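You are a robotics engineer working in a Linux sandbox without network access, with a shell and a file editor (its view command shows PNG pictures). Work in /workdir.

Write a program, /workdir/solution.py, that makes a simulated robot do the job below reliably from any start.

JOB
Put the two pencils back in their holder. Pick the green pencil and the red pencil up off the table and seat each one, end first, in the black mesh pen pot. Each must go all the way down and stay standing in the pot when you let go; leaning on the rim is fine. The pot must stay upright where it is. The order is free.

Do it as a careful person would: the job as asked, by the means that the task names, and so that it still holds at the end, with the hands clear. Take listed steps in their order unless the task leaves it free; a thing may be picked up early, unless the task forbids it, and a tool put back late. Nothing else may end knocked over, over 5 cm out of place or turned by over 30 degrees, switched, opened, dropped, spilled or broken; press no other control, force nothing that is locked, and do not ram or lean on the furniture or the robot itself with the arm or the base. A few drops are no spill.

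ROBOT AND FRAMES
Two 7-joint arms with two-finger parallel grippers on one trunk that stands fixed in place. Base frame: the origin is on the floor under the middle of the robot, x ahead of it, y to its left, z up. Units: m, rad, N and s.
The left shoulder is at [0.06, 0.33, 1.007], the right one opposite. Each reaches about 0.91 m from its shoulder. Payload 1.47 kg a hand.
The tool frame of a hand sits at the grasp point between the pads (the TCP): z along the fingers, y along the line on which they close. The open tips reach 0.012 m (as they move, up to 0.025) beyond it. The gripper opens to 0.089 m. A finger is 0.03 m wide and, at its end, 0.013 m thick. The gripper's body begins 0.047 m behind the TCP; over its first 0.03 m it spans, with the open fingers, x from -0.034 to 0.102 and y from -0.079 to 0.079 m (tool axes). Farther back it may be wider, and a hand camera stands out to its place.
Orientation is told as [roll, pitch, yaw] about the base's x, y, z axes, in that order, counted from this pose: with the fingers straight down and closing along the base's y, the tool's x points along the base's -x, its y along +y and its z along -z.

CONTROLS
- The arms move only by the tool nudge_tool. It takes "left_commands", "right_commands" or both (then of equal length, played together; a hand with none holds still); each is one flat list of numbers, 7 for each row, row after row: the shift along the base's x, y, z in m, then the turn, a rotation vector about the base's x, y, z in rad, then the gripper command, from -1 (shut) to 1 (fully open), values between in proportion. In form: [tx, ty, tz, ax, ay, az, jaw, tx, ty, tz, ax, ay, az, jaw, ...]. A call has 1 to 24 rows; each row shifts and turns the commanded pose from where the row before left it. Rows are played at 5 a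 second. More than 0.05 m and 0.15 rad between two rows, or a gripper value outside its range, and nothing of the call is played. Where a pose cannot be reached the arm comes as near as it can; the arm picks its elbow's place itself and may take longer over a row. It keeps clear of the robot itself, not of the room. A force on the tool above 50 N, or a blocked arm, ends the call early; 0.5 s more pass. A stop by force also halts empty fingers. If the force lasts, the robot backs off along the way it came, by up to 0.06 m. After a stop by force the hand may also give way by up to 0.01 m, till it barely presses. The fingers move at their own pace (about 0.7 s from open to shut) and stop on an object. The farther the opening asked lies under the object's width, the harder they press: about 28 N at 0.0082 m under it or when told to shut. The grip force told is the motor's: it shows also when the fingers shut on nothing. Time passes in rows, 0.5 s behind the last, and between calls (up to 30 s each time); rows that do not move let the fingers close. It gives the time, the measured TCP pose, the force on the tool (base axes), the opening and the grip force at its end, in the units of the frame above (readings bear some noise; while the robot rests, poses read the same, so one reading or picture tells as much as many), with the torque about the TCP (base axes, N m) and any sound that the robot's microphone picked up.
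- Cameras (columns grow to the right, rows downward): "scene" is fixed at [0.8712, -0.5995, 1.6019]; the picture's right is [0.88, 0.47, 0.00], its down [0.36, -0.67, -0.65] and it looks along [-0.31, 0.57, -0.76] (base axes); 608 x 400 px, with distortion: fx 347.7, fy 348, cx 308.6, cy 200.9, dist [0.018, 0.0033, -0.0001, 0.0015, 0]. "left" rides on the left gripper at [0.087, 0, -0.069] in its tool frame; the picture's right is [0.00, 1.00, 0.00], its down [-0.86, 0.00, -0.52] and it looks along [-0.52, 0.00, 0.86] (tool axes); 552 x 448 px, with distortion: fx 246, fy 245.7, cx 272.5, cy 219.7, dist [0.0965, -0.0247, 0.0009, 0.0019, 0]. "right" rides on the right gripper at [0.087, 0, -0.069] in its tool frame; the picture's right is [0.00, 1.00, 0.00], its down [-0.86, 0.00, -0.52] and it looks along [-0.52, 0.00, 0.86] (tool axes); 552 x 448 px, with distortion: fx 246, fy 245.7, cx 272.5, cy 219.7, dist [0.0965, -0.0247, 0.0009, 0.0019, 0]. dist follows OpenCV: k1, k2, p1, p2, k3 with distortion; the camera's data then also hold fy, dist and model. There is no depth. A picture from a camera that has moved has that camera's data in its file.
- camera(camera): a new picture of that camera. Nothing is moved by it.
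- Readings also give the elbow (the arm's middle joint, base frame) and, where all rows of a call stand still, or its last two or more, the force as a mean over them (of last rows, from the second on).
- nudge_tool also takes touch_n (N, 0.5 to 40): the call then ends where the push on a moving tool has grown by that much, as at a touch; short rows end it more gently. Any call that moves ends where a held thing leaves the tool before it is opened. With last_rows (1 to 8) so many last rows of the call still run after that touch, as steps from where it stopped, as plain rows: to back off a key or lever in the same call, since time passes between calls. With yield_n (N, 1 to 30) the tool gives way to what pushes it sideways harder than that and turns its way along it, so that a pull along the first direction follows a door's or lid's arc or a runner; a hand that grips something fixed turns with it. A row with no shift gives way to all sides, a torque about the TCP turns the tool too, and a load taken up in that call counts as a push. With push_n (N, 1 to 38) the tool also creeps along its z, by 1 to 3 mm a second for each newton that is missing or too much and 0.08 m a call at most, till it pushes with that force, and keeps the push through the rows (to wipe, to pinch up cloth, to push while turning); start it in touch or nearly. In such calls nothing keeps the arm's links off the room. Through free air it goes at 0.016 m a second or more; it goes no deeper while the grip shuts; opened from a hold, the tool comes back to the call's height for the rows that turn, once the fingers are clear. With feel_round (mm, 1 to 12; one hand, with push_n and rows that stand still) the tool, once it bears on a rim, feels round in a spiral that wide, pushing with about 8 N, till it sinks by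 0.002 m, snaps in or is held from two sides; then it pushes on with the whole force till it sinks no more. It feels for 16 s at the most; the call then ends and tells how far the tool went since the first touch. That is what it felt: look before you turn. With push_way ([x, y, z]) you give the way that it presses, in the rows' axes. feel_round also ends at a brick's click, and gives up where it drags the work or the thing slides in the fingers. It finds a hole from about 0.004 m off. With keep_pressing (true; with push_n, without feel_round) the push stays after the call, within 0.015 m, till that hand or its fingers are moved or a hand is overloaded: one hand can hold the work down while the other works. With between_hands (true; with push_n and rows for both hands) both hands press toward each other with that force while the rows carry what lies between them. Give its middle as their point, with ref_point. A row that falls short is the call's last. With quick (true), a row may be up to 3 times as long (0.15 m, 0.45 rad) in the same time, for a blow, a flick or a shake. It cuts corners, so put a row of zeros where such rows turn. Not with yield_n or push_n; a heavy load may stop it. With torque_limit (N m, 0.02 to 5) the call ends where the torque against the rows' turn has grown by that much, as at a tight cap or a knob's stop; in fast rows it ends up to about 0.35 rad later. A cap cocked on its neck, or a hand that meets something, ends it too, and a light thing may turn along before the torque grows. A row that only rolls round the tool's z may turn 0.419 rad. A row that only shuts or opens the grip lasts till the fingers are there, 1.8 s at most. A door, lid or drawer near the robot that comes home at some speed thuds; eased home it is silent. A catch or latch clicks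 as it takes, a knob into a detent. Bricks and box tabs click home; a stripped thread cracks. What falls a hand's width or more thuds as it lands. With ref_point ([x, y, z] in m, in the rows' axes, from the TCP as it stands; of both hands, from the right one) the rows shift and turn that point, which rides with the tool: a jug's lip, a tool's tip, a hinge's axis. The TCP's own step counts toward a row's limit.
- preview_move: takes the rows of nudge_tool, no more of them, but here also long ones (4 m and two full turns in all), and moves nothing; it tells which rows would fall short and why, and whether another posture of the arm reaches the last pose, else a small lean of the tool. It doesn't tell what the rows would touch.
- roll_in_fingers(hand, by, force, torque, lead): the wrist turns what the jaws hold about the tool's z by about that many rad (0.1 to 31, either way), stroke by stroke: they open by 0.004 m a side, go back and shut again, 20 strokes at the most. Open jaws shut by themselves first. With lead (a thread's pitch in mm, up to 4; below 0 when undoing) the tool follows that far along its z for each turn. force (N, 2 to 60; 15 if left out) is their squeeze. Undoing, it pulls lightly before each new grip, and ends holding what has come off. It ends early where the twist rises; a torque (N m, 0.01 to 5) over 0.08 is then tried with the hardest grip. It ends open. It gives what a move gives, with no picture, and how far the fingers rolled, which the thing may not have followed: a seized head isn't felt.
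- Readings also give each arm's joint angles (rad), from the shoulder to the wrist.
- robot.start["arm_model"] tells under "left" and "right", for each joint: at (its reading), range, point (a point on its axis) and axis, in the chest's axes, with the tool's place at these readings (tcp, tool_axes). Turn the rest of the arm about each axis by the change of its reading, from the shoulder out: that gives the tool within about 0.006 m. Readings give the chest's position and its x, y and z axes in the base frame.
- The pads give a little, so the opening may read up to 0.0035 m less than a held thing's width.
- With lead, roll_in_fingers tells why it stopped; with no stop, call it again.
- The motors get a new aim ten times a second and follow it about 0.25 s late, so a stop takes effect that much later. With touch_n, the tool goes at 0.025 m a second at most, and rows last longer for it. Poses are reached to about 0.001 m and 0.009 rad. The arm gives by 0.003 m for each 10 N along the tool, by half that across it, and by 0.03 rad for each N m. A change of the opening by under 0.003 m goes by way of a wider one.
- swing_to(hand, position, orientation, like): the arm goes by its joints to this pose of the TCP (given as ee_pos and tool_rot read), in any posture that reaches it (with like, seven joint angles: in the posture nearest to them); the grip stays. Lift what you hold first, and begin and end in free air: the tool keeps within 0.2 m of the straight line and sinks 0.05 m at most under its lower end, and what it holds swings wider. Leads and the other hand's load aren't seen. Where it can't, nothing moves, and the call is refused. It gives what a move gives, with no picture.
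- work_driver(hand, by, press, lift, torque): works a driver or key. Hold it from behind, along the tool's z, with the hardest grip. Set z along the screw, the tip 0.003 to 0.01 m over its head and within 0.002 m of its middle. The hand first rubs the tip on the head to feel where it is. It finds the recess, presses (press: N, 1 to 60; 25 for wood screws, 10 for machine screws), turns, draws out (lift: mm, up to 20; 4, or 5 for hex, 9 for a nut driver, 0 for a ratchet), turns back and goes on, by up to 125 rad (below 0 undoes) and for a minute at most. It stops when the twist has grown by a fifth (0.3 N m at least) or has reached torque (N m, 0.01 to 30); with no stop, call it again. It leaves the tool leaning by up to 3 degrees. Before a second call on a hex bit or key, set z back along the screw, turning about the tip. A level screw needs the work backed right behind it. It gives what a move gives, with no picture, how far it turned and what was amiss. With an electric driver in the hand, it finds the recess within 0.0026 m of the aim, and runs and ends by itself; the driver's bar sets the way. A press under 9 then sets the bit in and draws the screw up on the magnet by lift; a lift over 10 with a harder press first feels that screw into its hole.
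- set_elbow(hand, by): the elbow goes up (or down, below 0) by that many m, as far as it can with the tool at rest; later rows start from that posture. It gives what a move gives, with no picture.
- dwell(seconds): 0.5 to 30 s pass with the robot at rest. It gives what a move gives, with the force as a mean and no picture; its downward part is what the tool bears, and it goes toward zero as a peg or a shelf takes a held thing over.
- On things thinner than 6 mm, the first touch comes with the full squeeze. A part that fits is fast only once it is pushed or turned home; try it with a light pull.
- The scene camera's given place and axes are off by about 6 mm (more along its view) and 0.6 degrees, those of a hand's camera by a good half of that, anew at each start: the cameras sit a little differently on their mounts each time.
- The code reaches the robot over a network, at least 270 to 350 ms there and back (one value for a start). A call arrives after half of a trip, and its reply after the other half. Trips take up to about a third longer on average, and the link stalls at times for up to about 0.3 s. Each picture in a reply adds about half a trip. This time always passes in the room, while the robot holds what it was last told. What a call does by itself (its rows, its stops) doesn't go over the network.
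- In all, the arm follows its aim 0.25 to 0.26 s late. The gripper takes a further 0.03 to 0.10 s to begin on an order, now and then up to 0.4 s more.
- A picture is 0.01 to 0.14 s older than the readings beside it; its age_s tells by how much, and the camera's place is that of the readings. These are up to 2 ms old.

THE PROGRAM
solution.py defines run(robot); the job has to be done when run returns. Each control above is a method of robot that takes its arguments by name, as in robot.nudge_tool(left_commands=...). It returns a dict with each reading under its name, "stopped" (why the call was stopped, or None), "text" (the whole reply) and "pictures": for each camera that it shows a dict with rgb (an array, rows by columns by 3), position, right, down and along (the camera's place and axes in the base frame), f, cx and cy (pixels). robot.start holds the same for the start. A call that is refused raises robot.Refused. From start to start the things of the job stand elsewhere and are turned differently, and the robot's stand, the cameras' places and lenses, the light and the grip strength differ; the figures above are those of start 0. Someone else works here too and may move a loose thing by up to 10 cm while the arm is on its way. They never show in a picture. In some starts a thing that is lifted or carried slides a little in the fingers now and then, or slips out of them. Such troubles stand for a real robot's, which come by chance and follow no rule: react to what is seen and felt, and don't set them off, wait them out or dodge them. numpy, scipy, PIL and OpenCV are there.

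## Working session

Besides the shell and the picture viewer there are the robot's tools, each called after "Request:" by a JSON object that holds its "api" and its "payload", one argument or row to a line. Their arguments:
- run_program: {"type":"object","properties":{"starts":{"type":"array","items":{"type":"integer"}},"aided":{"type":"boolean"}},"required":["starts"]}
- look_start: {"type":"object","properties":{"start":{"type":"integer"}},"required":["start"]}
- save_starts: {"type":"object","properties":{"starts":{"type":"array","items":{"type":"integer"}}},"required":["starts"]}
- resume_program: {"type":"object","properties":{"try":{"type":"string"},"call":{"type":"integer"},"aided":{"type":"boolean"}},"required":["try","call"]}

Start 0 reads:
time: 0.0
left_ee_pos: [0.3577, 0.1592, 1.1718]
left_tool_rot: [0.0, 0.0, 0.0]
left_force: [0.6, 0.2, -0.7]
left_wrist_torque: [-0.02, -0.04, 0.02]
left_finger_gap: 0.0887
left_finger_force: 0.1
left_joint angles: [1.281, -0.476, -0.517, 1.826, -0.232, 1.735, -2.368]
left_elbow: [0.0592, 0.4244, 1.288]
right_ee_pos: [0.4117, -0.2119, 1.0931]
right_tool_rot: [0.0, 0.0, 0.0]
right_force: [-0.2, 0.6, -1.3]
right_wrist_torque: [-0.03, 0.01, -0.01]
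right_finger_gap: 0.0889
right_finger_force: 0.0
right_joint angles: [1.384, -0.569, -0.773, 2.019, -0.386, 1.553, -2.438]
right_elbow: [0.071, -0.4607, 1.2743]
chest position: [-0.0001, 0.0, 1.0069]
chest axes: [[1.0, -0.0002, 0.0], [0.0002, 1.0, 0.0], [0.0, 0.0, 1.0]]
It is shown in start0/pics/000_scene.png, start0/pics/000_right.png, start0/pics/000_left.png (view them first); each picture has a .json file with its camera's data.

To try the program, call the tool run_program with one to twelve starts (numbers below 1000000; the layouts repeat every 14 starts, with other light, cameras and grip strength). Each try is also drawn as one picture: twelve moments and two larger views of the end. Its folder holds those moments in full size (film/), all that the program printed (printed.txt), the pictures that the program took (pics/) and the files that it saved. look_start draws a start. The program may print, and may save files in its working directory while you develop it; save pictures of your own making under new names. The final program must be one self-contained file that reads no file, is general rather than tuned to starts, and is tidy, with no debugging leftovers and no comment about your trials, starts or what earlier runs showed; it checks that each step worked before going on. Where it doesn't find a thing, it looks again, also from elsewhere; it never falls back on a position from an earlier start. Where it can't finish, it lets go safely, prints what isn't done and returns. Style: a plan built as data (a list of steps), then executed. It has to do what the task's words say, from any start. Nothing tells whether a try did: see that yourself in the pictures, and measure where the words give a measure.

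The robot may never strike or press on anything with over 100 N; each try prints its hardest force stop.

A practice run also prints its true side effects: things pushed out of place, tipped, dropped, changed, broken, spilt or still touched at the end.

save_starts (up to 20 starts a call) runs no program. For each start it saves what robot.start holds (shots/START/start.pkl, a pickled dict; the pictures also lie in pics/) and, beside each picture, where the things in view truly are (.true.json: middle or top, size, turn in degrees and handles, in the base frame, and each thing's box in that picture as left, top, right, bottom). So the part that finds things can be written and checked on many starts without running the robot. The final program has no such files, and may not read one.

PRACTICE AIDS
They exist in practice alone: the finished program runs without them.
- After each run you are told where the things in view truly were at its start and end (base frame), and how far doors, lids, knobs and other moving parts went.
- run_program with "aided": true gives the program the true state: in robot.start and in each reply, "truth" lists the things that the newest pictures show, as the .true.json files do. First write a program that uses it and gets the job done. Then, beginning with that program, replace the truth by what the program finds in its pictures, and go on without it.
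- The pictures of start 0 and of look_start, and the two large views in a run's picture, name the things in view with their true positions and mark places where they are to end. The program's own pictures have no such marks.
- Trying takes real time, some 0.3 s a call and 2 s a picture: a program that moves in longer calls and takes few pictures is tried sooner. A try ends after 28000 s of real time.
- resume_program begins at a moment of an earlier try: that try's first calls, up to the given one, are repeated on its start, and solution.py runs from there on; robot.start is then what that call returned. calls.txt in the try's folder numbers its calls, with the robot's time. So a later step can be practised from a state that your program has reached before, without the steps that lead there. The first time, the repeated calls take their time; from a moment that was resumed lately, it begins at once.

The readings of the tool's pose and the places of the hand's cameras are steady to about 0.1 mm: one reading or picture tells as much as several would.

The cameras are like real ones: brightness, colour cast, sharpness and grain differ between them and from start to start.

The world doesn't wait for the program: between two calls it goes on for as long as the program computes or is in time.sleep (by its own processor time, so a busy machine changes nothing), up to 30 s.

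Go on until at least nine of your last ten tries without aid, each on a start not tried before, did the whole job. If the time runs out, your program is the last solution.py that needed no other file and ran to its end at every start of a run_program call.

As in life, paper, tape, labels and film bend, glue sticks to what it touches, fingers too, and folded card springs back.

```bash
cd /workdir; ls -laR . | head -50; cat start0/pics/*.json; nproc; python3 -c "import numpy, scipy, cv2, PIL; print(numpy.__version__, scipy.__version__, cv2.__version__, PIL.__version__)"
```

```text
.:
total 16
drwxr-xr-x  4 agent agent 4096 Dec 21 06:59 .
drwxr-xr-x 22 root  root  4096 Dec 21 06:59 ..
drwxr-xr-x  2 agent agent 4096 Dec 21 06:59 pics
drwxr-xr-x  3 agent agent 4096 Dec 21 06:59 start0

./pics:
total 8
drwxr-xr-x 2 agent agent 4096 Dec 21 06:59 .
drwxr-xr-x 4 agent agent 4096 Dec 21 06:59 ..

./start0:
total 12
drwxr-xr-x 3 agent agent 4096 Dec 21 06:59 .
drwxr-xr-x 4 agent agent 4096 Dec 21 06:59 ..
drwxr-xr-x 2 agent agent 4096 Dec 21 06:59 pics

./start0/pics:
total 940
drwxr-xr-x 2 agent agent   4096 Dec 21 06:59 .
drwxr-xr-x 3 agent agent   4096 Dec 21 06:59 ..
-rw-r--r-- 1 agent agent    270 Jan  1  1970 000_left.json
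-rw-r--r-- 1 agent agent 280663 Jan  1  1970 000_left.png
-rw-r--r-- 1 agent agent    272 Jan  1  1970 000_right.json
-rw-r--r-- 1 agent agent 318387 Jan  1  1970 000_right.png
-rw-r--r-- 1 agent agent    275 Jan  1  1970 000_scene.json
-rw-r--r-- 1 agent agent 339427 Jan  1  1970 000_scene.png
{"position": [0.2712, 0.1588, 1.2403], "right": [0.0, 1.0, -0.0018], "down": [0.8571, 0.001, 0.5152], "along": [0.5152, -0.0015, -0.8571], "f": 246.0, "cx": 272.5, "cy": 219.7, "fy": 245.7, "dist": [0.0965, -0.0247, 0.0009, 0.0019, 0], "model": "radial", "age_s": 0.016}{"position": [0.3256, -0.212, 1.1618], "right": [0.0002, 1.0, -0.0016], "down": [0.8566, 0.0006, 0.516], "along": [0.516, -0.0016, -0.8566], "f": 246.0, "cx": 272.5, "cy": 219.7, "fy": 245.7, "dist": [0.0965, -0.0247, 0.0009, 0.0019, 0], "model": "radial", "age_s": 0.023}{"position": [0.8712, -0.5995, 1.6019], "right": [0.8819, 0.4714, 0.0], "down": [0.3576, -0.6689, -0.6517], "along": [-0.3072, 0.5747, -0.7585], "f": 347.7, "cx": 308.6, "cy": 200.9, "fy": 348.0, "dist": [0.018, 0.0033, -0.0001, 0.0015, 0], "model": "radial", "age_s": 0.116}2
2.3.5 1.16.1 4.12.0 12.3.0
```

View /workdir/start0/pics/000_scene.png

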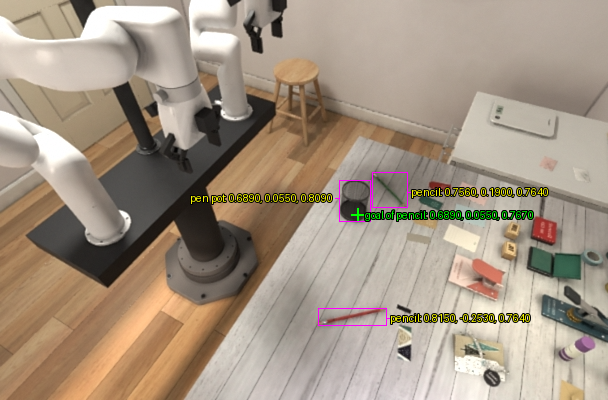

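View /workdir/start0/pics/000_right.png

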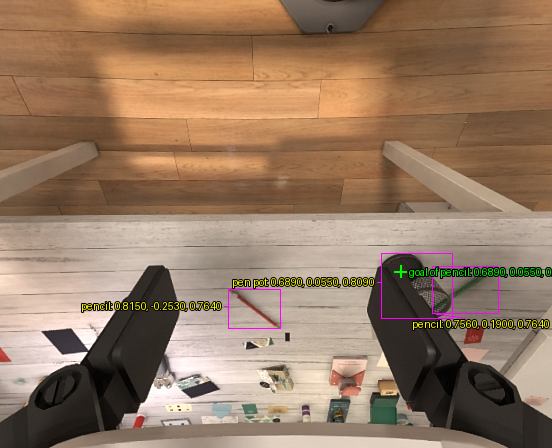

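View /workdir/start0/pics/000_left.png

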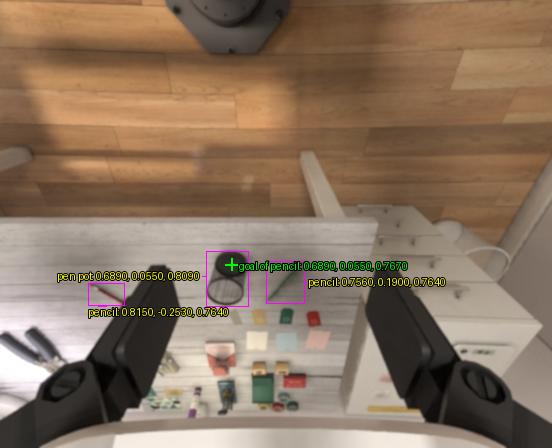

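Request:
{"api": "save_starts", "payload": {
  "starts": [0,1,2,3,4,5,6,7,8,9,10,11,12,13,14,15,16,17,18,19]
}}

```text
shots/0: start.pkl, pics/000_scene.true.json, pics/000_right.true.json, pics/000_left.true.json
shots/1: start.pkl, pics/000_scene.true.json, pics/000_right.true.json, pics/000_left.true.json
shots/2: start.pkl, pics/000_scene.true.json, pics/000_right.true.json, pics/000_left.true.json
shots/3: start.pkl, pics/000_scene.true.json, pics/000_right.true.json, pics/000_left.true.json
shots/4: start.pkl, pics/000_scene.true.json, pics/000_right.true.json, pics/000_left.true.json
shots/5: start.pkl, pics/000_scene.true.json, pics/000_right.true.json, pics/000_left.true.json
shots/6: start.pkl, pics/000_scene.true.json, pics/000_right.true.json, pics/000_left.true.json
shots/7: start.pkl, pics/000_scene.true.json, pics/000_right.true.json, pics/000_left.true.json
shots/8: start.pkl, pics/000_scene.true.json, pics/000_right.true.json, pics/000_left.true.json
shots/9: start.pkl, pics/000_scene.true.json, pics/000_right.true.json, pics/000_left.true.json
shots/10: start.pkl, pics/000_scene.true.json, pics/000_right.true.json, pics/000_left.true.json
shots/11: start.pkl, pics/000_scene.true.json, pics/000_right.true.json, pics/000_left.true.json
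shots/12: start.pkl, pics/000_scene.true.json, pics/000_right.true.json, pics/000_left.true.json
shots/13: start.pkl, pics/000_scene.true.json, pics/000_right.true.json, pics/000_left.true.json
shots/14: start.pkl, pics/000_scene.true.json, pics/000_right.true.json, pics/000_left.true.json
shots/15: start.pkl, pics/000_scene.true.json, pics/000_right.true.json, pics/000_left.true.json
shots/16: start.pkl, pics/000_scene.true.json, pics/000_right.true.json, pics/000_left.true.json
shots/17: start.pkl, pics/000_scene.true.json, pics/000_right.true.json, pics/000_left.true.json
shots/18: start.pkl, pics/000_scene.true.json, pics/000_right.true.json, pics/000_left.true.json
shots/19: start.pkl, pics/000_scene.true.json, pics/000_right.true.json, pics/000_left.true.json
```

```bash
cd /workdir; ls shots/0 shots/0/pics; cat shots/0/pics/000_scene.true.json; echo; python3 -c "
import pickle, numpy as np
np.set_printoptions(precision=4, suppress=True)
s=pickle.load(open('shots/0/start.pkl','rb'))
for k,v in s.items():
    if k=='pictures':
        for c,p in v.items():
            print(c,{a:(b.shape if a=='rgb' else b) for a,b in p.items()})
    else: print(k,repr(v))
"
```

```text
shots/0:
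pics
start.pkl

shots/0/pics:
000_left.json
000_left.png
000_left.true.json
000_right.json
000_right.png
000_right.true.json
000_scene.json
000_scene.png
000_scene.true.json
{"time_s": 0.0, "things": [{"name": "pencil", "centre": [0.756, 0.19, 0.764], "size": [0.172, 0.008, 0.008], "yaw": -33.0, "tilt": 0, "foot_top_z": [0.76, 0.768], "box": [372, 172, 407, 207]}, {"name": "pen pot", "centre": [0.689, 0.055, 0.809], "size": [0.08, 0.08, 0.098], "yaw": 91.0, "tilt": 0, "foot_top_z": [0.76, 0.858], "box": [339, 180, 370, 221]}, {"name": "pencil", "centre": [0.815, -0.253, 0.764], "size": [0.172, 0.008, 0.008], "yaw": 40.0, "tilt": 0, "foot_top_z": [0.76, 0.768], "box": [318, 308, 386, 325]}]}
stopped None
text 'time: 0.0\nleft_ee_pos: [0.3577, 0.1592, 1.1718]\nleft_tool_rot: [0.0, 0.0, 0.0]\nleft_force: [0.6, 0.2, -0.7]\nleft_wrist_torque: [-0.02, -0.04, 0.02]\nleft_finger_gap: 0.0887\nleft_finger_force: 0.1\nleft_joint angles: [1.281, -0.476, -0.517, 1.826, -0.232, 1.735, -2.368]\nleft_elbow: [0.0592, 0.4244, 1.288]\nright_ee_pos: [0.4117, -0.2119, 1.0931]\nright_tool_rot: [0.0, 0.0, 0.0]\nright_force: [-0.2, 0.6, -1.3]\nright_wrist_torque: [-0.03, 0.01, -0.01]\nright_finger_gap: 0.0889\nright_finger_force: 0.0\nright_joint angles: [1.384, -0.569, -0.773, 2.019, -0.386, 1.553, -2.438]\nright_elbow: [0.071, -0.4607, 1.2743]\nchest position: [-0.0001, 0.0, 1.0069]\nchest axes: [[1.0, -0.0002, 0.0], [0.0002, 1.0, 0.0], [0.0, 0.0, 1.0]]'
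time 0.0
left_ee_pos [0.3577, 0.1592, 1.1718]
left_tool_rot [0.0, 0.0, 0.0]
left_force [0.6, 0.2, -0.7]
left_wrist_torque [-0.02, -0.04, 0.02]
left_finger_gap 0.0887
left_finger_force 0.1
left_joint angles [1.281, -0.476, -0.517, 1.826, -0.232, 1.735, -2.368]
left_elbow [0.0592, 0.4244, 1.288]
right_ee_pos [0.4117, -0.2119, 1.0931]
right_tool_rot [0.0, 0.0, 0.0]
right_force [-0.2, 0.6, -1.3]
right_wrist_torque [-0.03, 0.01, -0.01]
right_finger_gap 0.0889
right_finger_force 0.0
right_joint angles [1.384, -0.569, -0.773, 2.019, -0.386, 1.553, -2.438]
right_elbow [0.071, -0.4607, 1.2743]
chest position [-0.0001, 0.0, 1.0069]
chest axes [[1.0, -0.0002, 0.0], [0.0002, 1.0, 0.0], [0.0, 0.0, 1.0]]
scene {'position': array([ 0.8712, -0.5995,  1.6019]), 'right': array([0.8819, 0.4714, 0.    ]), 'down': array([ 0.3576, -0.6689, -0.6517]), 'along': array([-0.3072,  0.5747, -0.7585]), 'f': 347.7, 'cx': 308.6, 'cy': 200.9, 'fy': 348.0, 'dist': array([ 0.018 ,  0.0033, -0.0001,  0.0015,  0.    ]), 'model': 'radial', 'age_s': 0.116, 'rgb': (400, 608, 3)}
right {'position': array([ 0.3256, -0.212 ,  1.1618]), 'right': array([ 0.0002,  1.    , -0.0016]), 'down': array([0.8566, 0.0006, 0.516 ]), 'along': array([ 0.516 , -0.0016, -0.8566]), 'f': 246.0, 'cx': 272.5, 'cy': 219.7, 'fy': 245.7, 'dist': array([ 0.0965, -0.0247,  0.0009,  0.0019,  0.    ]), 'model': 'radial', 'age_s': 0.023, 'rgb': (448, 552, 3)}
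left {'position': array([0.2712, 0.1588, 1.2403]), 'right': array([ 0.    ,  1.    , -0.0018]), 'down': array([0.8571, 0.001 , 0.5152]), 'along': array([ 0.5152, -0.0015, -0.8571]), 'f': 246.0, 'cx': 272.5, 'cy': 219.7, 'fy': 245.7, 'dist': array([ 0.0965, -0.0247,  0.0009,  0.0019,  0.    ]), 'model': 'radial', 'age_s': 0.016, 'rgb': (448, 552, 3)}
arm_model {'left': {'at': [1.28037, -0.47682, -0.51732, 1.82527, -0.23195, 1.73398, -2.36789], 'range': [[-3.05433, 3.05433], [-2.02458, 2.05949], [-3.05433, 3.05433], [-0.05236, 3.15905], [-3.05433, 3.05433], [-1.65806, 3.10669], [-3.05433, 3.05433]], 'point': [[0.06, 0.33, 0.0], [0.06, 0.33, 0.0], [0.0215, 0.4588, 0.2603], [0.058, 0.4274, 0.2813], [0.3034, 0.2125, 0.4113], [0.3034, 0.2125, 0.4113], [0.3577, 0.1594, 0.3143]], 'axis': [[0.0, 0.0, -1.0], [0.9581, 0.2864, 0.0], [0.1314, -0.4397, -0.8885], [0.7069, 0.6699, -0.227], [-0.7057, 0.6896, -0.1624], [0.6989, 0.7152, -0.0001], [0.0001, 0.0, 1.0]], 'slides': [False, False, False, False, False, False, False], 'tcp': [0.3577, 0.1594, 0.1645], 'tool_axes': [[-1.0, 0.0002, 0.0001], [0.0002, 1.0, 0.0], [-0.0001, 0.0, -1.0]]}, 'right': {'at': [1.38387, -0.56845, -0.77266, 2.01847, -0.38572, 1.55317, -2.43788], 'range': [[-3.05433, 3.05433], [-2.02458, 2.05949], [-3.05433, 3.05433], [-0.05236, 3.15905], [-3.05433, 3.05433], [-1.65806, 3.10669], [-3.05433, 3.05433]], 'point': [[0.06, -0.33, 0.0], [0.06, -0.33, 0.0], [0.0307, -0.485, 0.2469], [0.0726, -0.4606, 0.2672], [0.3536, -0.2606, 0.333], [0.3536, -0.2606, 0.333], [0.4116, -0.2114, 0.236]], 'axis': [[0.0, 0.0, 1.0], [-0.9826, 0.1858, 0.0], [-0.1, -0.5289, 0.8428], [-0.5943, 0.7111, 0.3757], [0.7626, 0.6466, -0.0174], [-0.6467, 0.7627, -0.0004], [0.0004, -0.0002, -1.0]], 'slides': [False, False, False, False, False, False, False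], 'tcp': [0.4116, -0.2115, 0.0862], 'tool_axes': [[-1.0, 0.0004, -0.0004], [0.0004, 1.0, -0.0002], [0.0004, -0.0002, -1.0]]}}
```

```bash
cd /workdir; python3 -c "
import pickle, json, numpy as np, cv2
np.set_printoptions(precision=3, suppress=True)
ims=[]
for i in range(20):
    s=pickle.load(open(f'shots/{i}/start.pkl','rb'))
    t=json.load(open(f'shots/{i}/pics/000_scene.true.json'))
    p=s['pictures']['scene']
    print(i,'L',s['left_ee_pos'],s['left_tool_rot'],'R',s['right_ee_pos'],s['right_tool_rot'],'chest',s['chest position'],'cam',p['position'],p['along'],p['f'],p['rgb'].shape, s['pictures']['left']['f'],s['pictures']['left']['rgb'].shape)
    for o in t['things']: print('    ',o['name'],o['centre'],o['size'],o['yaw'],o['foot_top_z'])
    ims.append(cv2.resize(p['rgb'][:,:,::-1],(608,400)))
for k in range(3):
    a=ims[k*6:k*6+6]
    cv2.imwrite(f'm{k}.png',np.vstack([np.hstack(a[j:j+2]) for j in (0,2,4)]))
"
```

```text
0 L [0.3577, 0.1592, 1.1718] [0.0, 0.0, 0.0] R [0.4117, -0.2119, 1.0931] [0.0, 0.0, 0.0] chest [-0.0001, 0.0, 1.0069] cam [ 0.871 -0.6    1.602] [-0.307  0.575 -0.758] 347.7 (400, 608, 3) 246.0 (448, 552, 3)
     pencil [0.756, 0.19, 0.764] [0.172, 0.008, 0.008] -33.0 [0.76, 0.768]
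     pen pot [0.689, 0.055, 0.809] [0.08, 0.08, 0.098] 91.0 [0.76, 0.858]
     pencil [0.815, -0.253, 0.764] [0.172, 0.008, 0.008] 40.0 [0.76, 0.768]
1 L [0.3447, 0.1859, 1.1598] [0.0, 0.0, 0.0] R [0.37, -0.1282, 1.1546] [0.0, 0.0, 0.0] chest [0.0001, 0.0001, 1.0071] cam [0.807 0.669 1.513] [-0.348 -0.656 -0.67 ] 414.8 (400, 608, 3) 246.0 (448, 552, 3)
     pencil [0.551, 0.291, 0.764] [0.172, 0.008, 0.008] -99.0 [0.76, 0.768]
     pen pot [0.699, 0.185, 0.809] [0.08, 0.08, 0.098] -32.0 [0.76, 0.858]
     pencil [0.659, -0.175, 0.764] [0.172, 0.008, 0.008] -2.0 [0.76, 0.768]
2 L [0.4582, 0.6585, 1.049] [0.0, 0.0, 0.0] R [0.3456, -0.1839, 1.1444] [0.0, 0.0, 0.0] chest [-0.0002, -0.0001, 1.0068] cam [0.79  0.904 1.684] [-0.225 -0.691 -0.687] 458.6 (400, 608, 3) 246.0 (448, 552, 3)
     pencil [0.869, 0.117, 0.764] [0.172, 0.008, 0.008] 16.0 [0.76, 0.768]
     pen pot [0.676, 0.02, 0.809] [0.08, 0.08, 0.098] 20.0 [0.76, 0.858]
     pencil [0.827, -0.281, 0.764] [0.172, 0.008, 0.008] -46.0 [0.76, 0.768]
3 L [0.4139, 0.5175, 1.1447] [0.0, 0.0, 0.0] R [0.3952, -0.373, 1.0967] [0.0, 0.0, 0.0] chest [-0.0001, -0.0001, 1.007] cam [1.342 0.365 1.597] [-0.747 -0.293 -0.597] 447.8 (400, 608, 3) 246.0 (448, 552, 3)
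     pencil [0.687, 0.066, 0.764] [0.172, 0.008, 0.008] -54.0 [0.76, 0.768]
     pen pot [0.784, -0.25, 0.809] [0.08, 0.08, 0.098] 135.0 [0.76, 0.858]
     pencil [0.765, -0.416, 0.764] [0.172, 0.008, 0.008] 94.0 [0.76, 0.768]
4 L [0.3607, 0.1531, 1.176] [0.0, 0.0, 0.0] R [0.3656, -0.1403, 1.0842] [0.0, 0.0, 0.0] chest [-0.0, -0.0002, 1.007] cam [0.995 0.514 1.506] [-0.481 -0.536 -0.694] 451.0 (400, 608, 3) 246.0 (448, 552, 3)
     pencil [0.657, 0.25, 0.764] [0.172, 0.008, 0.008] 74.0 [0.76, 0.768]
     pen pot [0.633, -0.003, 0.809] [0.08, 0.08, 0.098] 16.0 [0.76, 0.858]
     pencil [0.678, -0.301, 0.764] [0.172, 0.008, 0.008] 87.0 [0.76, 0.768]
5 L [0.3658, 0.1397, 1.1101] [0.0, 0.0, 0.0] R [0.3452, -0.1848, 1.1684] [0.0, 0.0, 0.0] chest [-0.0, -0.0001, 1.0072] cam [1.005 0.789 1.621] [-0.429 -0.699 -0.572] 530.2 (400, 608, 3) 246.0 (448, 552, 3)
     pencil [0.711, 0.044, 0.764] [0.172, 0.008, 0.008] -178.0 [0.76, 0.768]
     pen pot [0.681, -0.048, 0.809] [0.08, 0.08, 0.098] -154.0 [0.76, 0.858]
     pencil [0.58, -0.066, 0.764] [0.172, 0.008, 0.008] -87.0 [0.76, 0.768]
6 L [0.3732, 0.1184, 1.0812] [0.0, 0.0, 0.0] R [0.3426, -0.1895, 1.1351] [0.0, 0.0, 0.0] chest [0.0, 0.0002, 1.007] cam [1.096 0.09  1.574] [-0.602 -0.211 -0.77 ] 390.1 (400, 608, 3) 246.0 (448, 552, 3)
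     pencil [0.798, 0.051, 0.764] [0.172, 0.008, 0.008] -49.0 [0.76, 0.768]
     pen pot [0.815, -0.165, 0.809] [0.08, 0.08, 0.098] -41.0 [0.76, 0.858]
     pencil [0.686, -0.3, 0.764] [0.172, 0.008, 0.008] 87.0 [0.76, 0.768]
7 L [0.4662, 0.6485, 1.1168] [0.0, 0.0, 0.0] R [0.356, -0.1635, 1.1074] [0.0, 0.0, 0.0] chest [0.0, 0.0001, 1.0071] cam [ 1.298 -0.136  1.743] [-0.591  0.195 -0.783] 417.3 (400, 608, 3) 246.0 (448, 552, 3)
     pencil [0.828, 0.205, 0.764] [0.172, 0.008, 0.008] 54.0 [0.76, 0.768]
     pen pot [0.677, -0.076, 0.809] [0.08, 0.08, 0.098] 87.0 [0.76, 0.858]
     pencil [0.816, -0.319, 0.764] [0.172, 0.008, 0.008] 133.0 [0.76, 0.768]
8 L [0.4198, 0.1951, 1.0876] [0.0, 0.0, 0.0] R [0.3494, -0.1768, 1.1385] [0.0, 0.0, 0.0] chest [0.0001, 0.0002, 1.007] cam [0.797 0.528 1.595] [-0.302 -0.585 -0.753] 426.1 (400, 608, 3) 246.0 (448, 552, 3)
     pencil [0.634, 0.236, 0.764] [0.172, 0.008, 0.008] -35.0 [0.76, 0.768]
     pen pot [0.78, 0.13, 0.809] [0.08, 0.08, 0.098] 24.0 [0.76, 0.858]
     pencil [0.673, -0.357, 0.764] [0.172, 0.008, 0.008] -143.0 [0.76, 0.768]
9 L [0.3881, 0.5595, 1.0768] [0.0, 0.0, 0.0] R [0.3302, -0.2108, 1.1636] [0.0, 0.0, 0.0] chest [-0.0, -0.0, 1.007] cam [0.69  0.71  1.768] [-0.153 -0.642 -0.751] 507.6 (400, 608, 3) 246.0 (448, 552, 3)
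     pencil [0.605, 0.185, 0.764] [0.172, 0.008, 0.008] -101.0 [0.76, 0.768]
     pen pot [0.68, -0.018, 0.809] [0.08, 0.08, 0.098] -154.0 [0.76, 0.858]
     pencil [0.709, -0.446, 0.764] [0.172, 0.008, 0.008] 64.0 [0.76, 0.768]
10 L [0.3793, 0.0972, 1.162] [0.0, 0.0, 0.0] R [0.3523, -0.1711, 1.108] [0.0, 0.0, 0.0] chest [0.0, -0.0, 1.007] cam [0.971 0.648 1.377] [-0.377 -0.733 -0.567] 409.3 (400, 608, 3) 246.0 (448, 552, 3)
     pencil [0.816, 0.239, 0.764] [0.172, 0.008, 0.008] 35.0 [0.76, 0.768]
     pen pot [0.861, -0.162, 0.809] [0.08, 0.08, 0.098] -10.0 [0.76, 0.858]
     pencil [0.735, -0.225, 0.764] [0.172, 0.008, 0.008] -124.0 [0.76, 0.768]
11 L [0.3702, 0.1278, 1.1158] [0.0, 0.0, 0.0] R [0.3411, -0.1923, 1.1455] [0.0, 0.0, 0.0] chest [-0.0, -0.0, 1.0069] cam [ 0.78  -0.404  1.598] [-0.355  0.444 -0.823] 433.1 (400, 608, 3) 246.0 (448, 552, 3)
     pencil [0.69, 0.08, 0.764] [0.172, 0.008, 0.008] 154.0 [0.76, 0.768]
     pen pot [0.687, -0.147, 0.809] [0.08, 0.08, 0.098] -6.0 [0.76, 0.858]
     pencil [0.571, -0.121, 0.764] [0.172, 0.008, 0.008] 62.0 [0.76, 0.768]
12 L [0.3719, 0.1227, 1.1443] [0.0, 0.0, 0.0] R [0.4205, -0.1936, 1.0885] [0.0, 0.0, 0.0] chest [0.0, -0.0, 1.0071] cam [ 1.14  -0.446  1.629] [-0.535  0.347 -0.771] 358.2 (400, 608, 3) 246.0 (448, 552, 3)
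     pencil [0.692, 0.172, 0.764] [0.172, 0.008, 0.008] 132.0 [0.76, 0.768]
     pen pot [0.762, 0.01, 0.809] [0.08, 0.08, 0.098] -37.0 [0.76, 0.858]
     pencil [0.781, -0.382, 0.764] [0.172, 0.008, 0.008] -51.0 [0.76, 0.768]
13 L [0.3817, 0.0871, 1.1362] [0.0, 0.0, 0.0] R [0.334, -0.2047, 1.1235] [0.0, 0.0, 0.0] chest [-0.0001, -0.0, 1.0069] cam [0.752 0.613 1.472] [-0.217 -0.713 -0.666] 378.6 (400, 608, 3) 246.0 (448, 552, 3)
     pencil [0.689, 0.205, 0.764] [0.172, 0.008, 0.008] -68.0 [0.76, 0.768]
     pen pot [0.744, -0.223, 0.809] [0.08, 0.08, 0.098] 17.0 [0.76, 0.858]
     pencil [0.65, -0.262, 0.764] [0.172, 0.008, 0.008] -91.0 [0.76, 0.768]
14 L [0.3466, 0.182, 1.1728] [0.0, 0.0, 0.0] R [0.3604, -0.153, 1.1783] [0.0, 0.0, 0.0] chest [0.0001, -0.0001, 1.0071] cam [0.89  0.626 1.978] [-0.255 -0.509 -0.822] 530.2 (400, 608, 3) 246.0 (448, 552, 3)
     pencil [0.756, 0.19, 0.764] [0.172, 0.008, 0.008] -33.0 [0.76, 0.768]
     pen pot [0.689, 0.055, 0.809] [0.08, 0.08, 0.098] 91.0 [0.76, 0.858]
     pencil [0.815, -0.253, 0.764] [0.172, 0.008, 0.008] 40.0 [0.76, 0.768]
15 L [0.3874, 0.253, 1.1126] [0.0, -0.002, 0.0] R [0.3784, -0.1013, 1.0704] [0.0, 0.0, 0.0] chest [0.0001, -0.0001, 1.007] cam [0.74  0.628 1.582] [-0.265 -0.578 -0.772] 468.1 (400, 608, 3) 246.0 (448, 552, 3)
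     pencil [0.551, 0.291, 0.764] [0.172, 0.008, 0.008] -99.0 [0.76, 0.768]
     pen pot [0.699, 0.185, 0.809] [0.08, 0.08, 0.098] -32.0 [0.76, 0.858]
     pencil [0.659, -0.175, 0.764] [0.172, 0.008, 0.008] -2.0 [0.76, 0.768]
16 L [0.3612, 0.1512, 1.1112] [0.0, 0.0, 0.0] R [0.3482, -0.179, 1.1222] [0.0, 0.0, 0.0] chest [0.0, -0.0001, 1.007] cam [ 0.872 -0.651  1.591] [-0.268  0.593 -0.759] 377.2 (400, 608, 3) 246.0 (448, 552, 3)
     pencil [0.869, 0.117, 0.764] [0.172, 0.008, 0.008] 16.0 [0.76, 0.768]
     pen pot [0.676, 0.02, 0.809] [0.08, 0.08, 0.098] 20.0 [0.76, 0.858]
     pencil [0.827, -0.281, 0.764] [0.172, 0.008, 0.008] -46.0 [0.76, 0.768]
17 L [0.3181, 0.0385, 1.179] [0.0, 0.0, 0.0] R [0.317, -0.2303, 1.1643] [0.0, 0.0, 0.0] chest [0.0001, -0.0, 1.0072] cam [ 1.003 -0.791  1.438] [-0.467  0.643 -0.608] 350.9 (400, 608, 3) 246.0 (448, 552, 3)
     pencil [0.687, 0.066, 0.764] [0.172, 0.008, 0.008] -54.0 [0.76, 0.768]
     pen pot [0.784, -0.25, 0.809] [0.08, 0.08, 0.098] 135.0 [0.76, 0.858]
     pencil [0.765, -0.416, 0.764] [0.172, 0.008, 0.008] 94.0 [0.76, 0.768]
18 L [0.4488, 0.6696, 1.0491] [0.0, 0.0, 0.0] R [0.4139, -0.2068, 1.0858] [0.0, 0.0, 0.0] chest [-0.0001, 0.0001, 1.0071] cam [ 0.915 -0.319  1.818] [-0.37   0.329 -0.869] 367.9 (400, 608, 3) 246.0 (448, 552, 3)
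     pencil [0.657, 0.25, 0.764] [0.172, 0.008, 0.008] 74.0 [0.76, 0.768]
     pen pot [0.633, -0.003, 0.809] [0.08, 0.08, 0.098] 16.0 [0.76, 0.858]
     pencil [0.678, -0.301, 0.764] [0.172, 0.008, 0.008] 87.0 [0.76, 0.768]
19 L [0.3709, 0.1256, 1.1441] [0.0, 0.0, 0.0] R [0.3646, -0.1431, 1.0807] [0.0, 0.0, 0.0] chest [-0.0002, -0.0001, 1.0069] cam [ 0.962 -0.355  1.528] [-0.557  0.428 -0.712] 460.4 (400, 608, 3) 246.0 (448, 552, 3)
     pencil [0.711, 0.044, 0.764] [0.172, 0.008, 0.008] -178.0 [0.76, 0.768]
     pen pot [0.681, -0.048, 0.809] [0.08, 0.08, 0.098] -154.0 [0.76, 0.858]
     pencil [0.58, -0.066, 0.764] [0.172, 0.008, 0.008] -87.0 [0.76, 0.768]
```

View /workdir/m0.png

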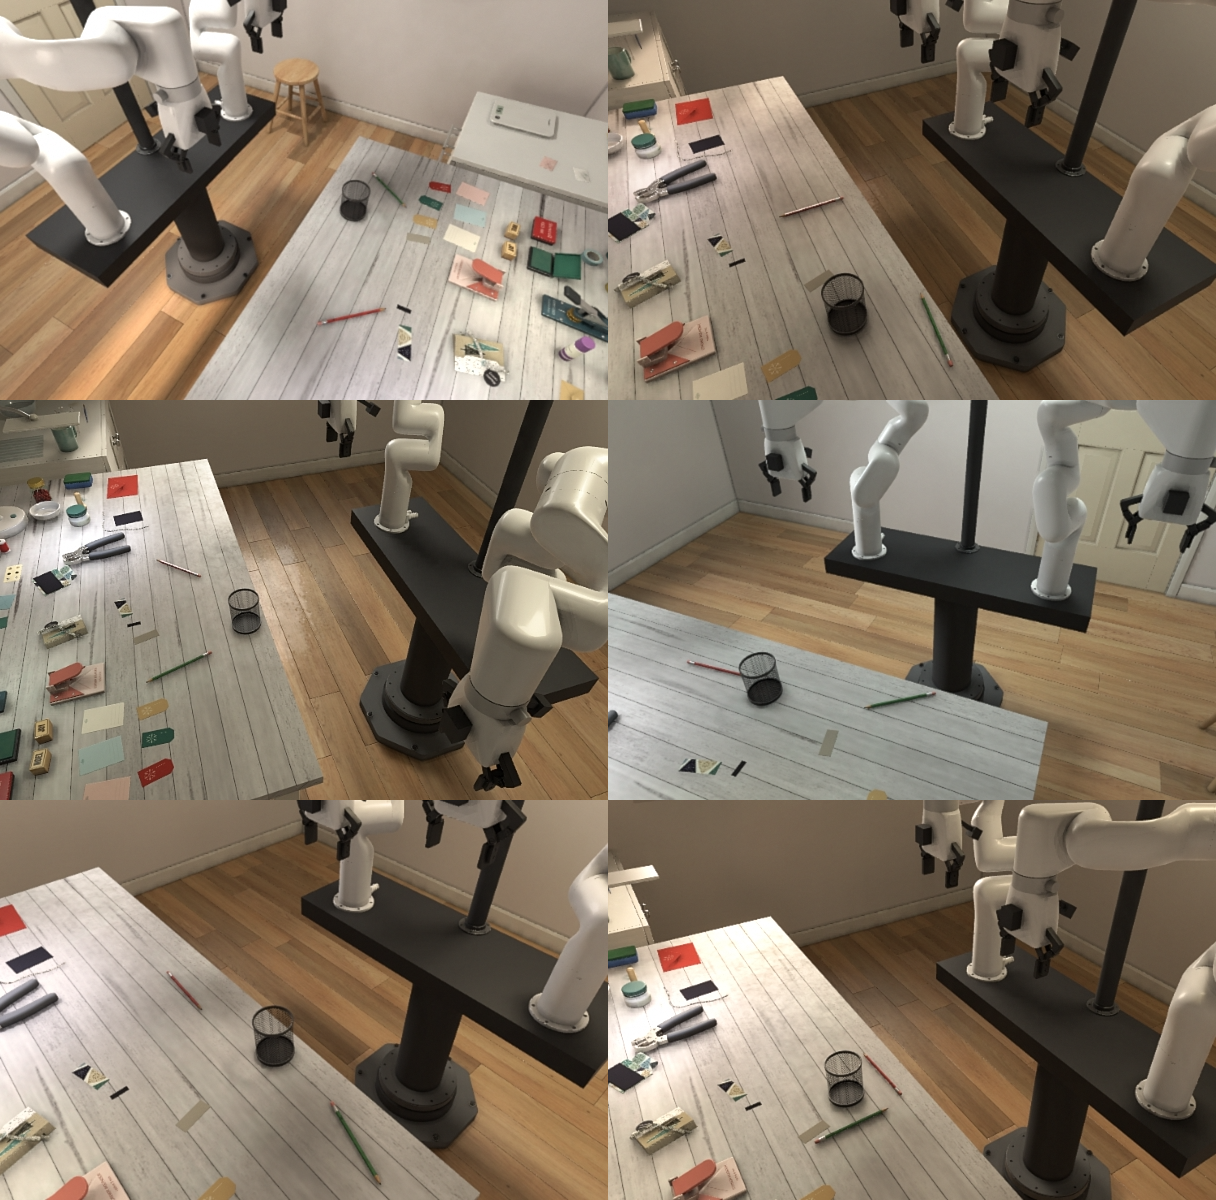

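View /workdir/m1.png

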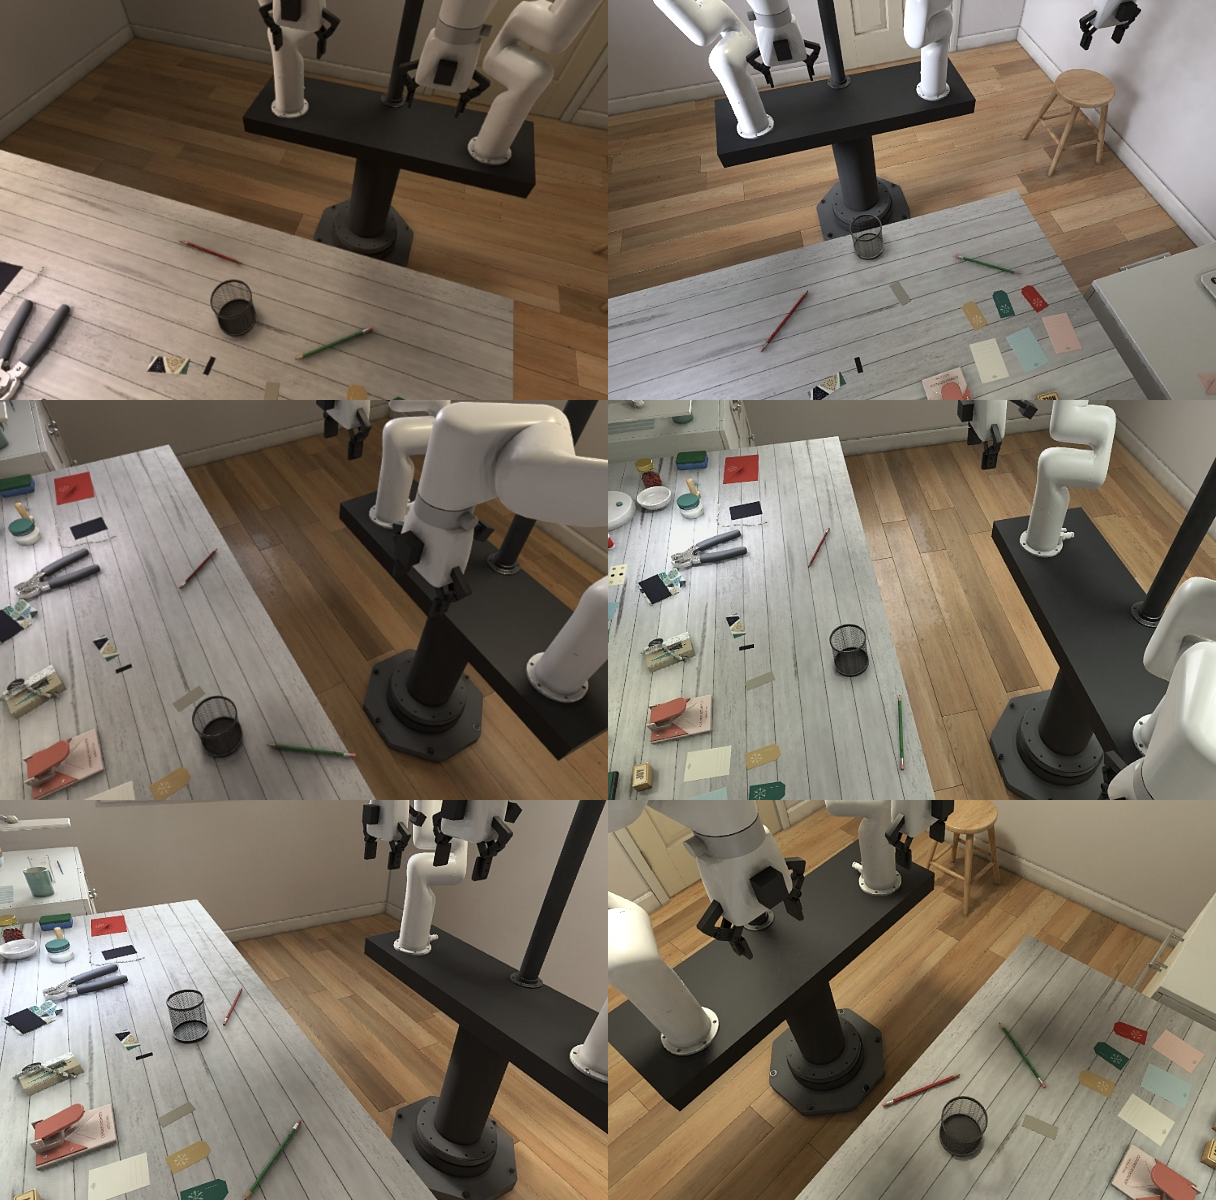

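View /workdir/m2.png

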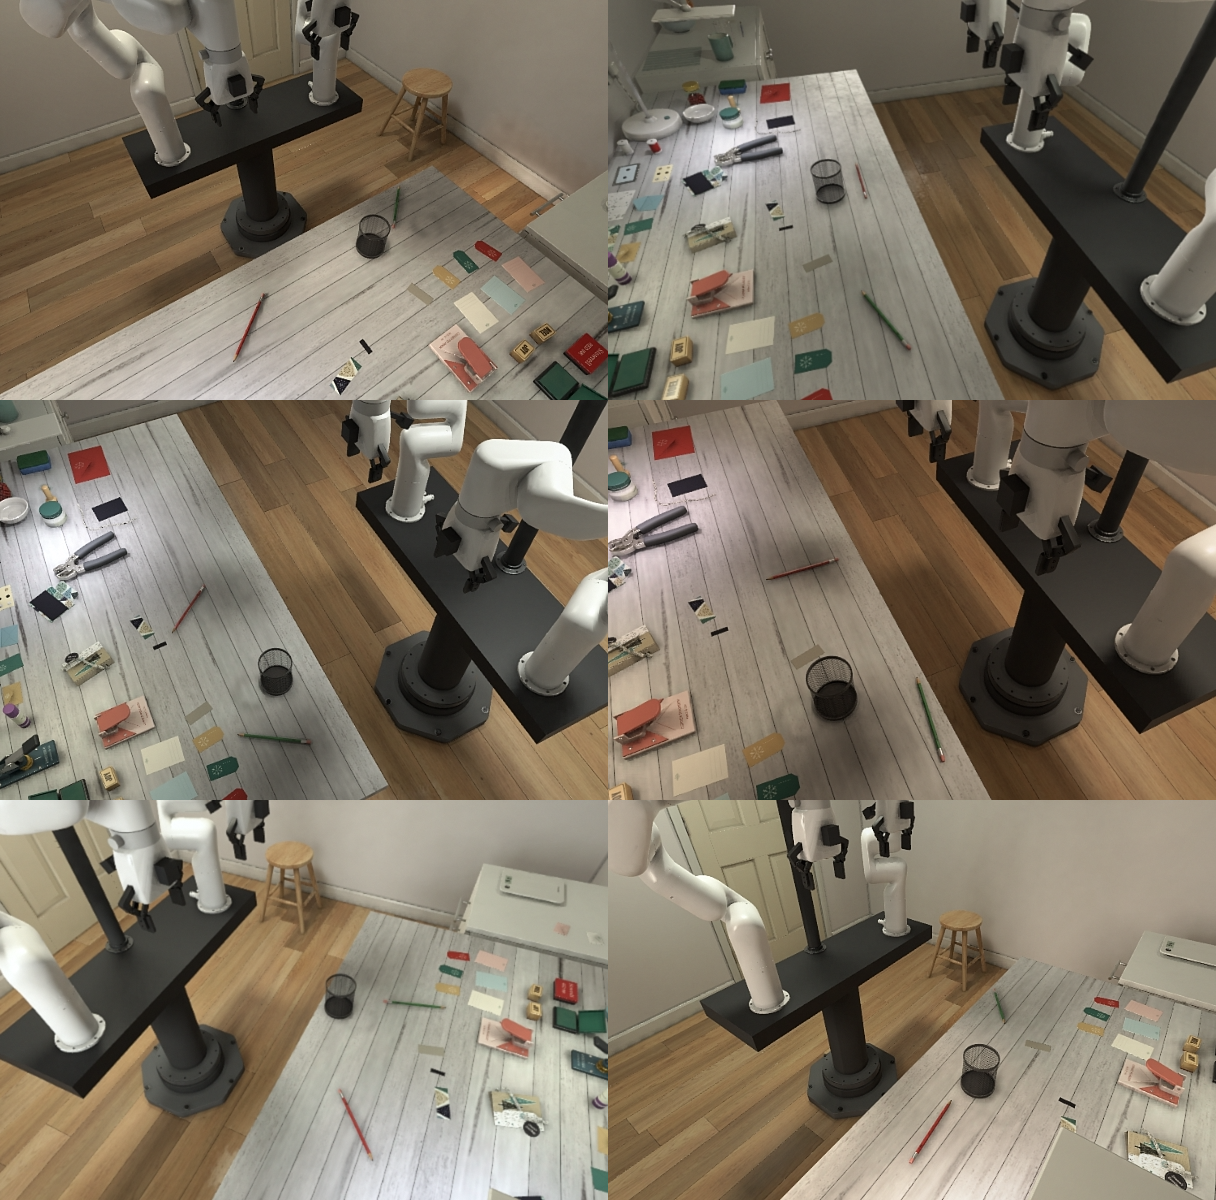

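```bash
mkdir -p /workdir/dev; cd /workdir; cat > solution.py <<'EOF'
import numpy as np, time, pickle
from scipy.spatial.transform import Rotation as Rot
R0=np.diag([-1.,1,-1])
def run(robot):
    np.set_printoptions(precision=4,suppress=True)
    s=robot.start
    print(s.get('truth'))
    st={'r':s}
    def pose(h):
        r=st['r']; return np.array(r[h+'_ee_pos']), Rot.from_euler('xyz',r[h+'_tool_rot']).as_matrix()@R0
    def rows(h,p,R,jaw,step=0.04):
        p0,Ra=pose(h); dp=np.array(p)-p0; w=Rot.from_matrix(R@Ra.T).as_rotvec()
        n=int(max(1,np.ceil(np.linalg.norm(dp)/step),np.ceil(np.linalg.norm(w)/0.14)))
        return [float(x) for x in np.tile(np.r_[dp/n,w/n,jaw],n)]
    def go(h,p,R,jaw,step=0.04,**k):
        t=time.time()
        r=robot.nudge_tool(**{h+'_commands':rows(h,p,R,jaw,step)},**k); st['r']=r
        print('go',h,np.array(p),'->',r[h+'_ee_pos'],r[h+'_tool_rot'],r['stopped'],r[h+'_force'],r[h+'_finger_gap'],r['time'],list(r['pictures']),round(time.time()-t,2))
        return r
    r=robot.preview_move(right_commands=[0.3,0,-0.2,0,0,0,1, 0.2,0,0,0,0,0,1]); print(r)
    r=robot.preview_move(right_commands=[0.2,0,-0.2,0,0,0,1]); print(r)
    r=go('right',[0.68,-0.25,0.9],R0,1)
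    print(r['text']); print([k for k in r])
    r=robot.camera(camera='right'); print(r['text']); print([k for k in r])
    for jaw in (1,0,-0.3,-0.6,-0.82,-1):
        go('right',[0.68,-0.25,0.795],R0,jaw)
        robot.nudge_tool(right_commands=[0,0,0,0,0,0,jaw]*3)
        r=go('right',[0.68,-0.25,0.765],R0,jaw,step=0.0015,touch_n=3)
        print(r['text'])
    go('right',[0.68,-0.25,0.9],R0,-0.3)
    robot.camera(camera='right')
    Rl=Rot.from_euler('z',-90,degrees=True).as_matrix()@Rot.from_euler('y',-45,degrees=True).as_matrix()@R0
    r=robot.swing_to(hand='left',position=[0.55,-0.03,0.98],orientation=list(Rot.from_matrix(Rl@R0.T).as_euler('xyz'))); st['r']=r
    print(r['text'])
    robot.camera(camera='left');robot.camera(camera='scene')
EOF
```

```text
(no output)
```

Request:
{"api": "run_program", "payload": {
  "starts": [0],
  "aided": true
}}

```text
start 0: the program ran to its end; ended at 46 s after 27 calls; force stops 0; side effects: none; picture: runs/002_start0/film.png
truly, at the start (base frame, m): pencil middle [0.756, 0.19, 0.764], turned -33.0 degrees; pen pot middle [0.689, 0.055, 0.809], turned 91.0 degrees; pencil middle [0.815, -0.253, 0.764], turned 40.0 degrees
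truly, at the end (base frame, m): pencil middle [0.756, 0.19, 0.764], turned -33.0 degrees; pen pot middle [0.689, 0.055, 0.809], turned 91.0 degrees; pencil middle [0.815, -0.253, 0.764], turned 40.0 degrees; black card strip middle [0.923, -0.175, 0.76]; patterned paper strip middle [0.949, -0.252, 0.761]; card scrap middle [0.895, 0.049, 0.76], turned -76.0 degrees; white chenille tie middle [1.065, -0.173, 0.763]; white chenille tie middle [1.091, -0.185, 0.777]; gift tag middle [0.895, 0.12, 0.76], turned 8.0 degrees; punch pliers handle middle [1.002, -0.52, 0.771], turned to -0.0 degrees (shut 0.0, open 19.0); finished flipbook cover middle [1.101, -0.194, 0.772], turned to -0.0 degrees (shut 0.0, open 160.0); finished flipbook middle [1.103, -0.205, 0.768], turned -90.0 degrees
truly, parts that move: punch pliers handle turns from 0 (shut) to 19 (open) degrees: -0 at the start, -0 to -0 on the way, -0 at the end; finished flipbook cover turns from 0 (shut) to 160 (open) degrees: -0 at the start, -0 to -0 on the way, -0 at the end; finished flipbook flap turns from -8 (shut) to 150 (open) degrees: -0 at the start, -0 to -0 on the way, -0 at the end
a turn about the tool's z of: [5.934, -0.524]
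chest position: [-0.0001, 0.0, 1.0069]
chest axes: [[1.0, 0.0, 0.0], [0.0, 1.0, 0.0], [0.0, 0.0, 1.0]]
stopped in row 9 (right hand): the force on the tool changed by as much as was asked; the commanded pose now lies on the row's line, as far along as the tool got
go right [ 0.68  -0.25   0.795] -> [0.6787, -0.2504, 0.795] [0.0, -0.004, 0.0] None [0.1, -0.1, 0.9] 0.0003 33.4 [] 2.38
go right [ 0.68  -0.25   0.765] -> [0.6798, -0.2503, 0.7845] [0.0, -0.004, 0.0] stopped in row 10 (right hand): the force on the tool changed by as much as was asked; the commanded pose now lies on the row's line, as far along as the tool got [-0.3, -0.8, 1.3] 0.0003 37.6 [] 4.27
time: 37.6
left_ee_pos: [0.3577, 0.1593, 1.1718]
left_tool_rot: [0.0, 0.0, 0.0]
left_force: [-0.2, -0.1, 0.9]
left_wrist_torque: [0.0, -0.01, -0.01]
left_finger_gap: 0.0887
left_finger_force: 0.1
left_joint angles: [1.279, -0.476, -0.517, 1.826, -0.232, 1.733, -2.368]
left_elbow: [0.0592, 0.4244, 1.288]
right_ee_pos: [0.6798, -0.2503, 0.7845]
right_tool_rot: [0.0, -0.004, 0.0]
right_force: [-0.3, -0.8, 1.3]
right_wrist_torque: [0.04, 0.03, -0.01]
right_finger_gap: 0.0003
right_finger_force: 20.5
right_joint angles: [2.637, -0.977, -2.244, 1.48, -0.822, 1.084, -2.573]
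right_elbow: [0.3111, -0.4185, 1.1449]
right joints allow a turn about the tool's z of: [5.934, -0.524]
chest position: [-0.0001, 0.0, 1.0069]
chest axes: [[1.0, 0.0, 0.0], [0.0, 1.0, 0.0], [0.0, 0.0, 1.0]]
stopped in row 10 (right hand): the force on the tool changed by as much as was asked; the commanded pose now lies on the row's line, as far along as the tool got
go right [ 0.68 -0.25  0.9 ] -> [0.6797, -0.2498, 0.9007] [0.005, 0.002, -0.001] None [0.3, 0.1, -0.1] 0.0305 39.1 [] 1.82
time: 44.7
left_ee_pos: [0.5501, -0.0299, 0.9802]
left_tool_rot: [0.002, -0.789, -1.571]
left_force: [0.2, -0.3, 0.3]
left_wrist_torque: [-0.02, -0.01, -0.04]
left_finger_gap: 0.0887
left_finger_force: 0.0
left_joint angles: [0.644, 0.265, -0.234, 1.862, 1.028, 0.935, 1.388]
left_elbow: [0.1701, 0.2634, 1.2797]
right_ee_pos: [0.68, -0.2493, 0.9008]
right_tool_rot: [0.005, 0.003, 0.0]
right_force: [0.1, -0.1, 0.3]
right_wrist_torque: [0.01, 0.01, 0.02]
right_finger_gap: 0.0305
right_finger_force: 0.0
right_joint angles: [2.613, -0.845, -2.131, 1.377, -0.71, 1.306, -2.634]
right_elbow: [0.2895, -0.4122, 1.1794]
chest position: [-0.0001, 0.0, 1.0069]
chest axes: [[1.0, 0.0, 0.0], [0.0, 1.0, 0.0], [0.0, 0.0, 1.0]]
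```

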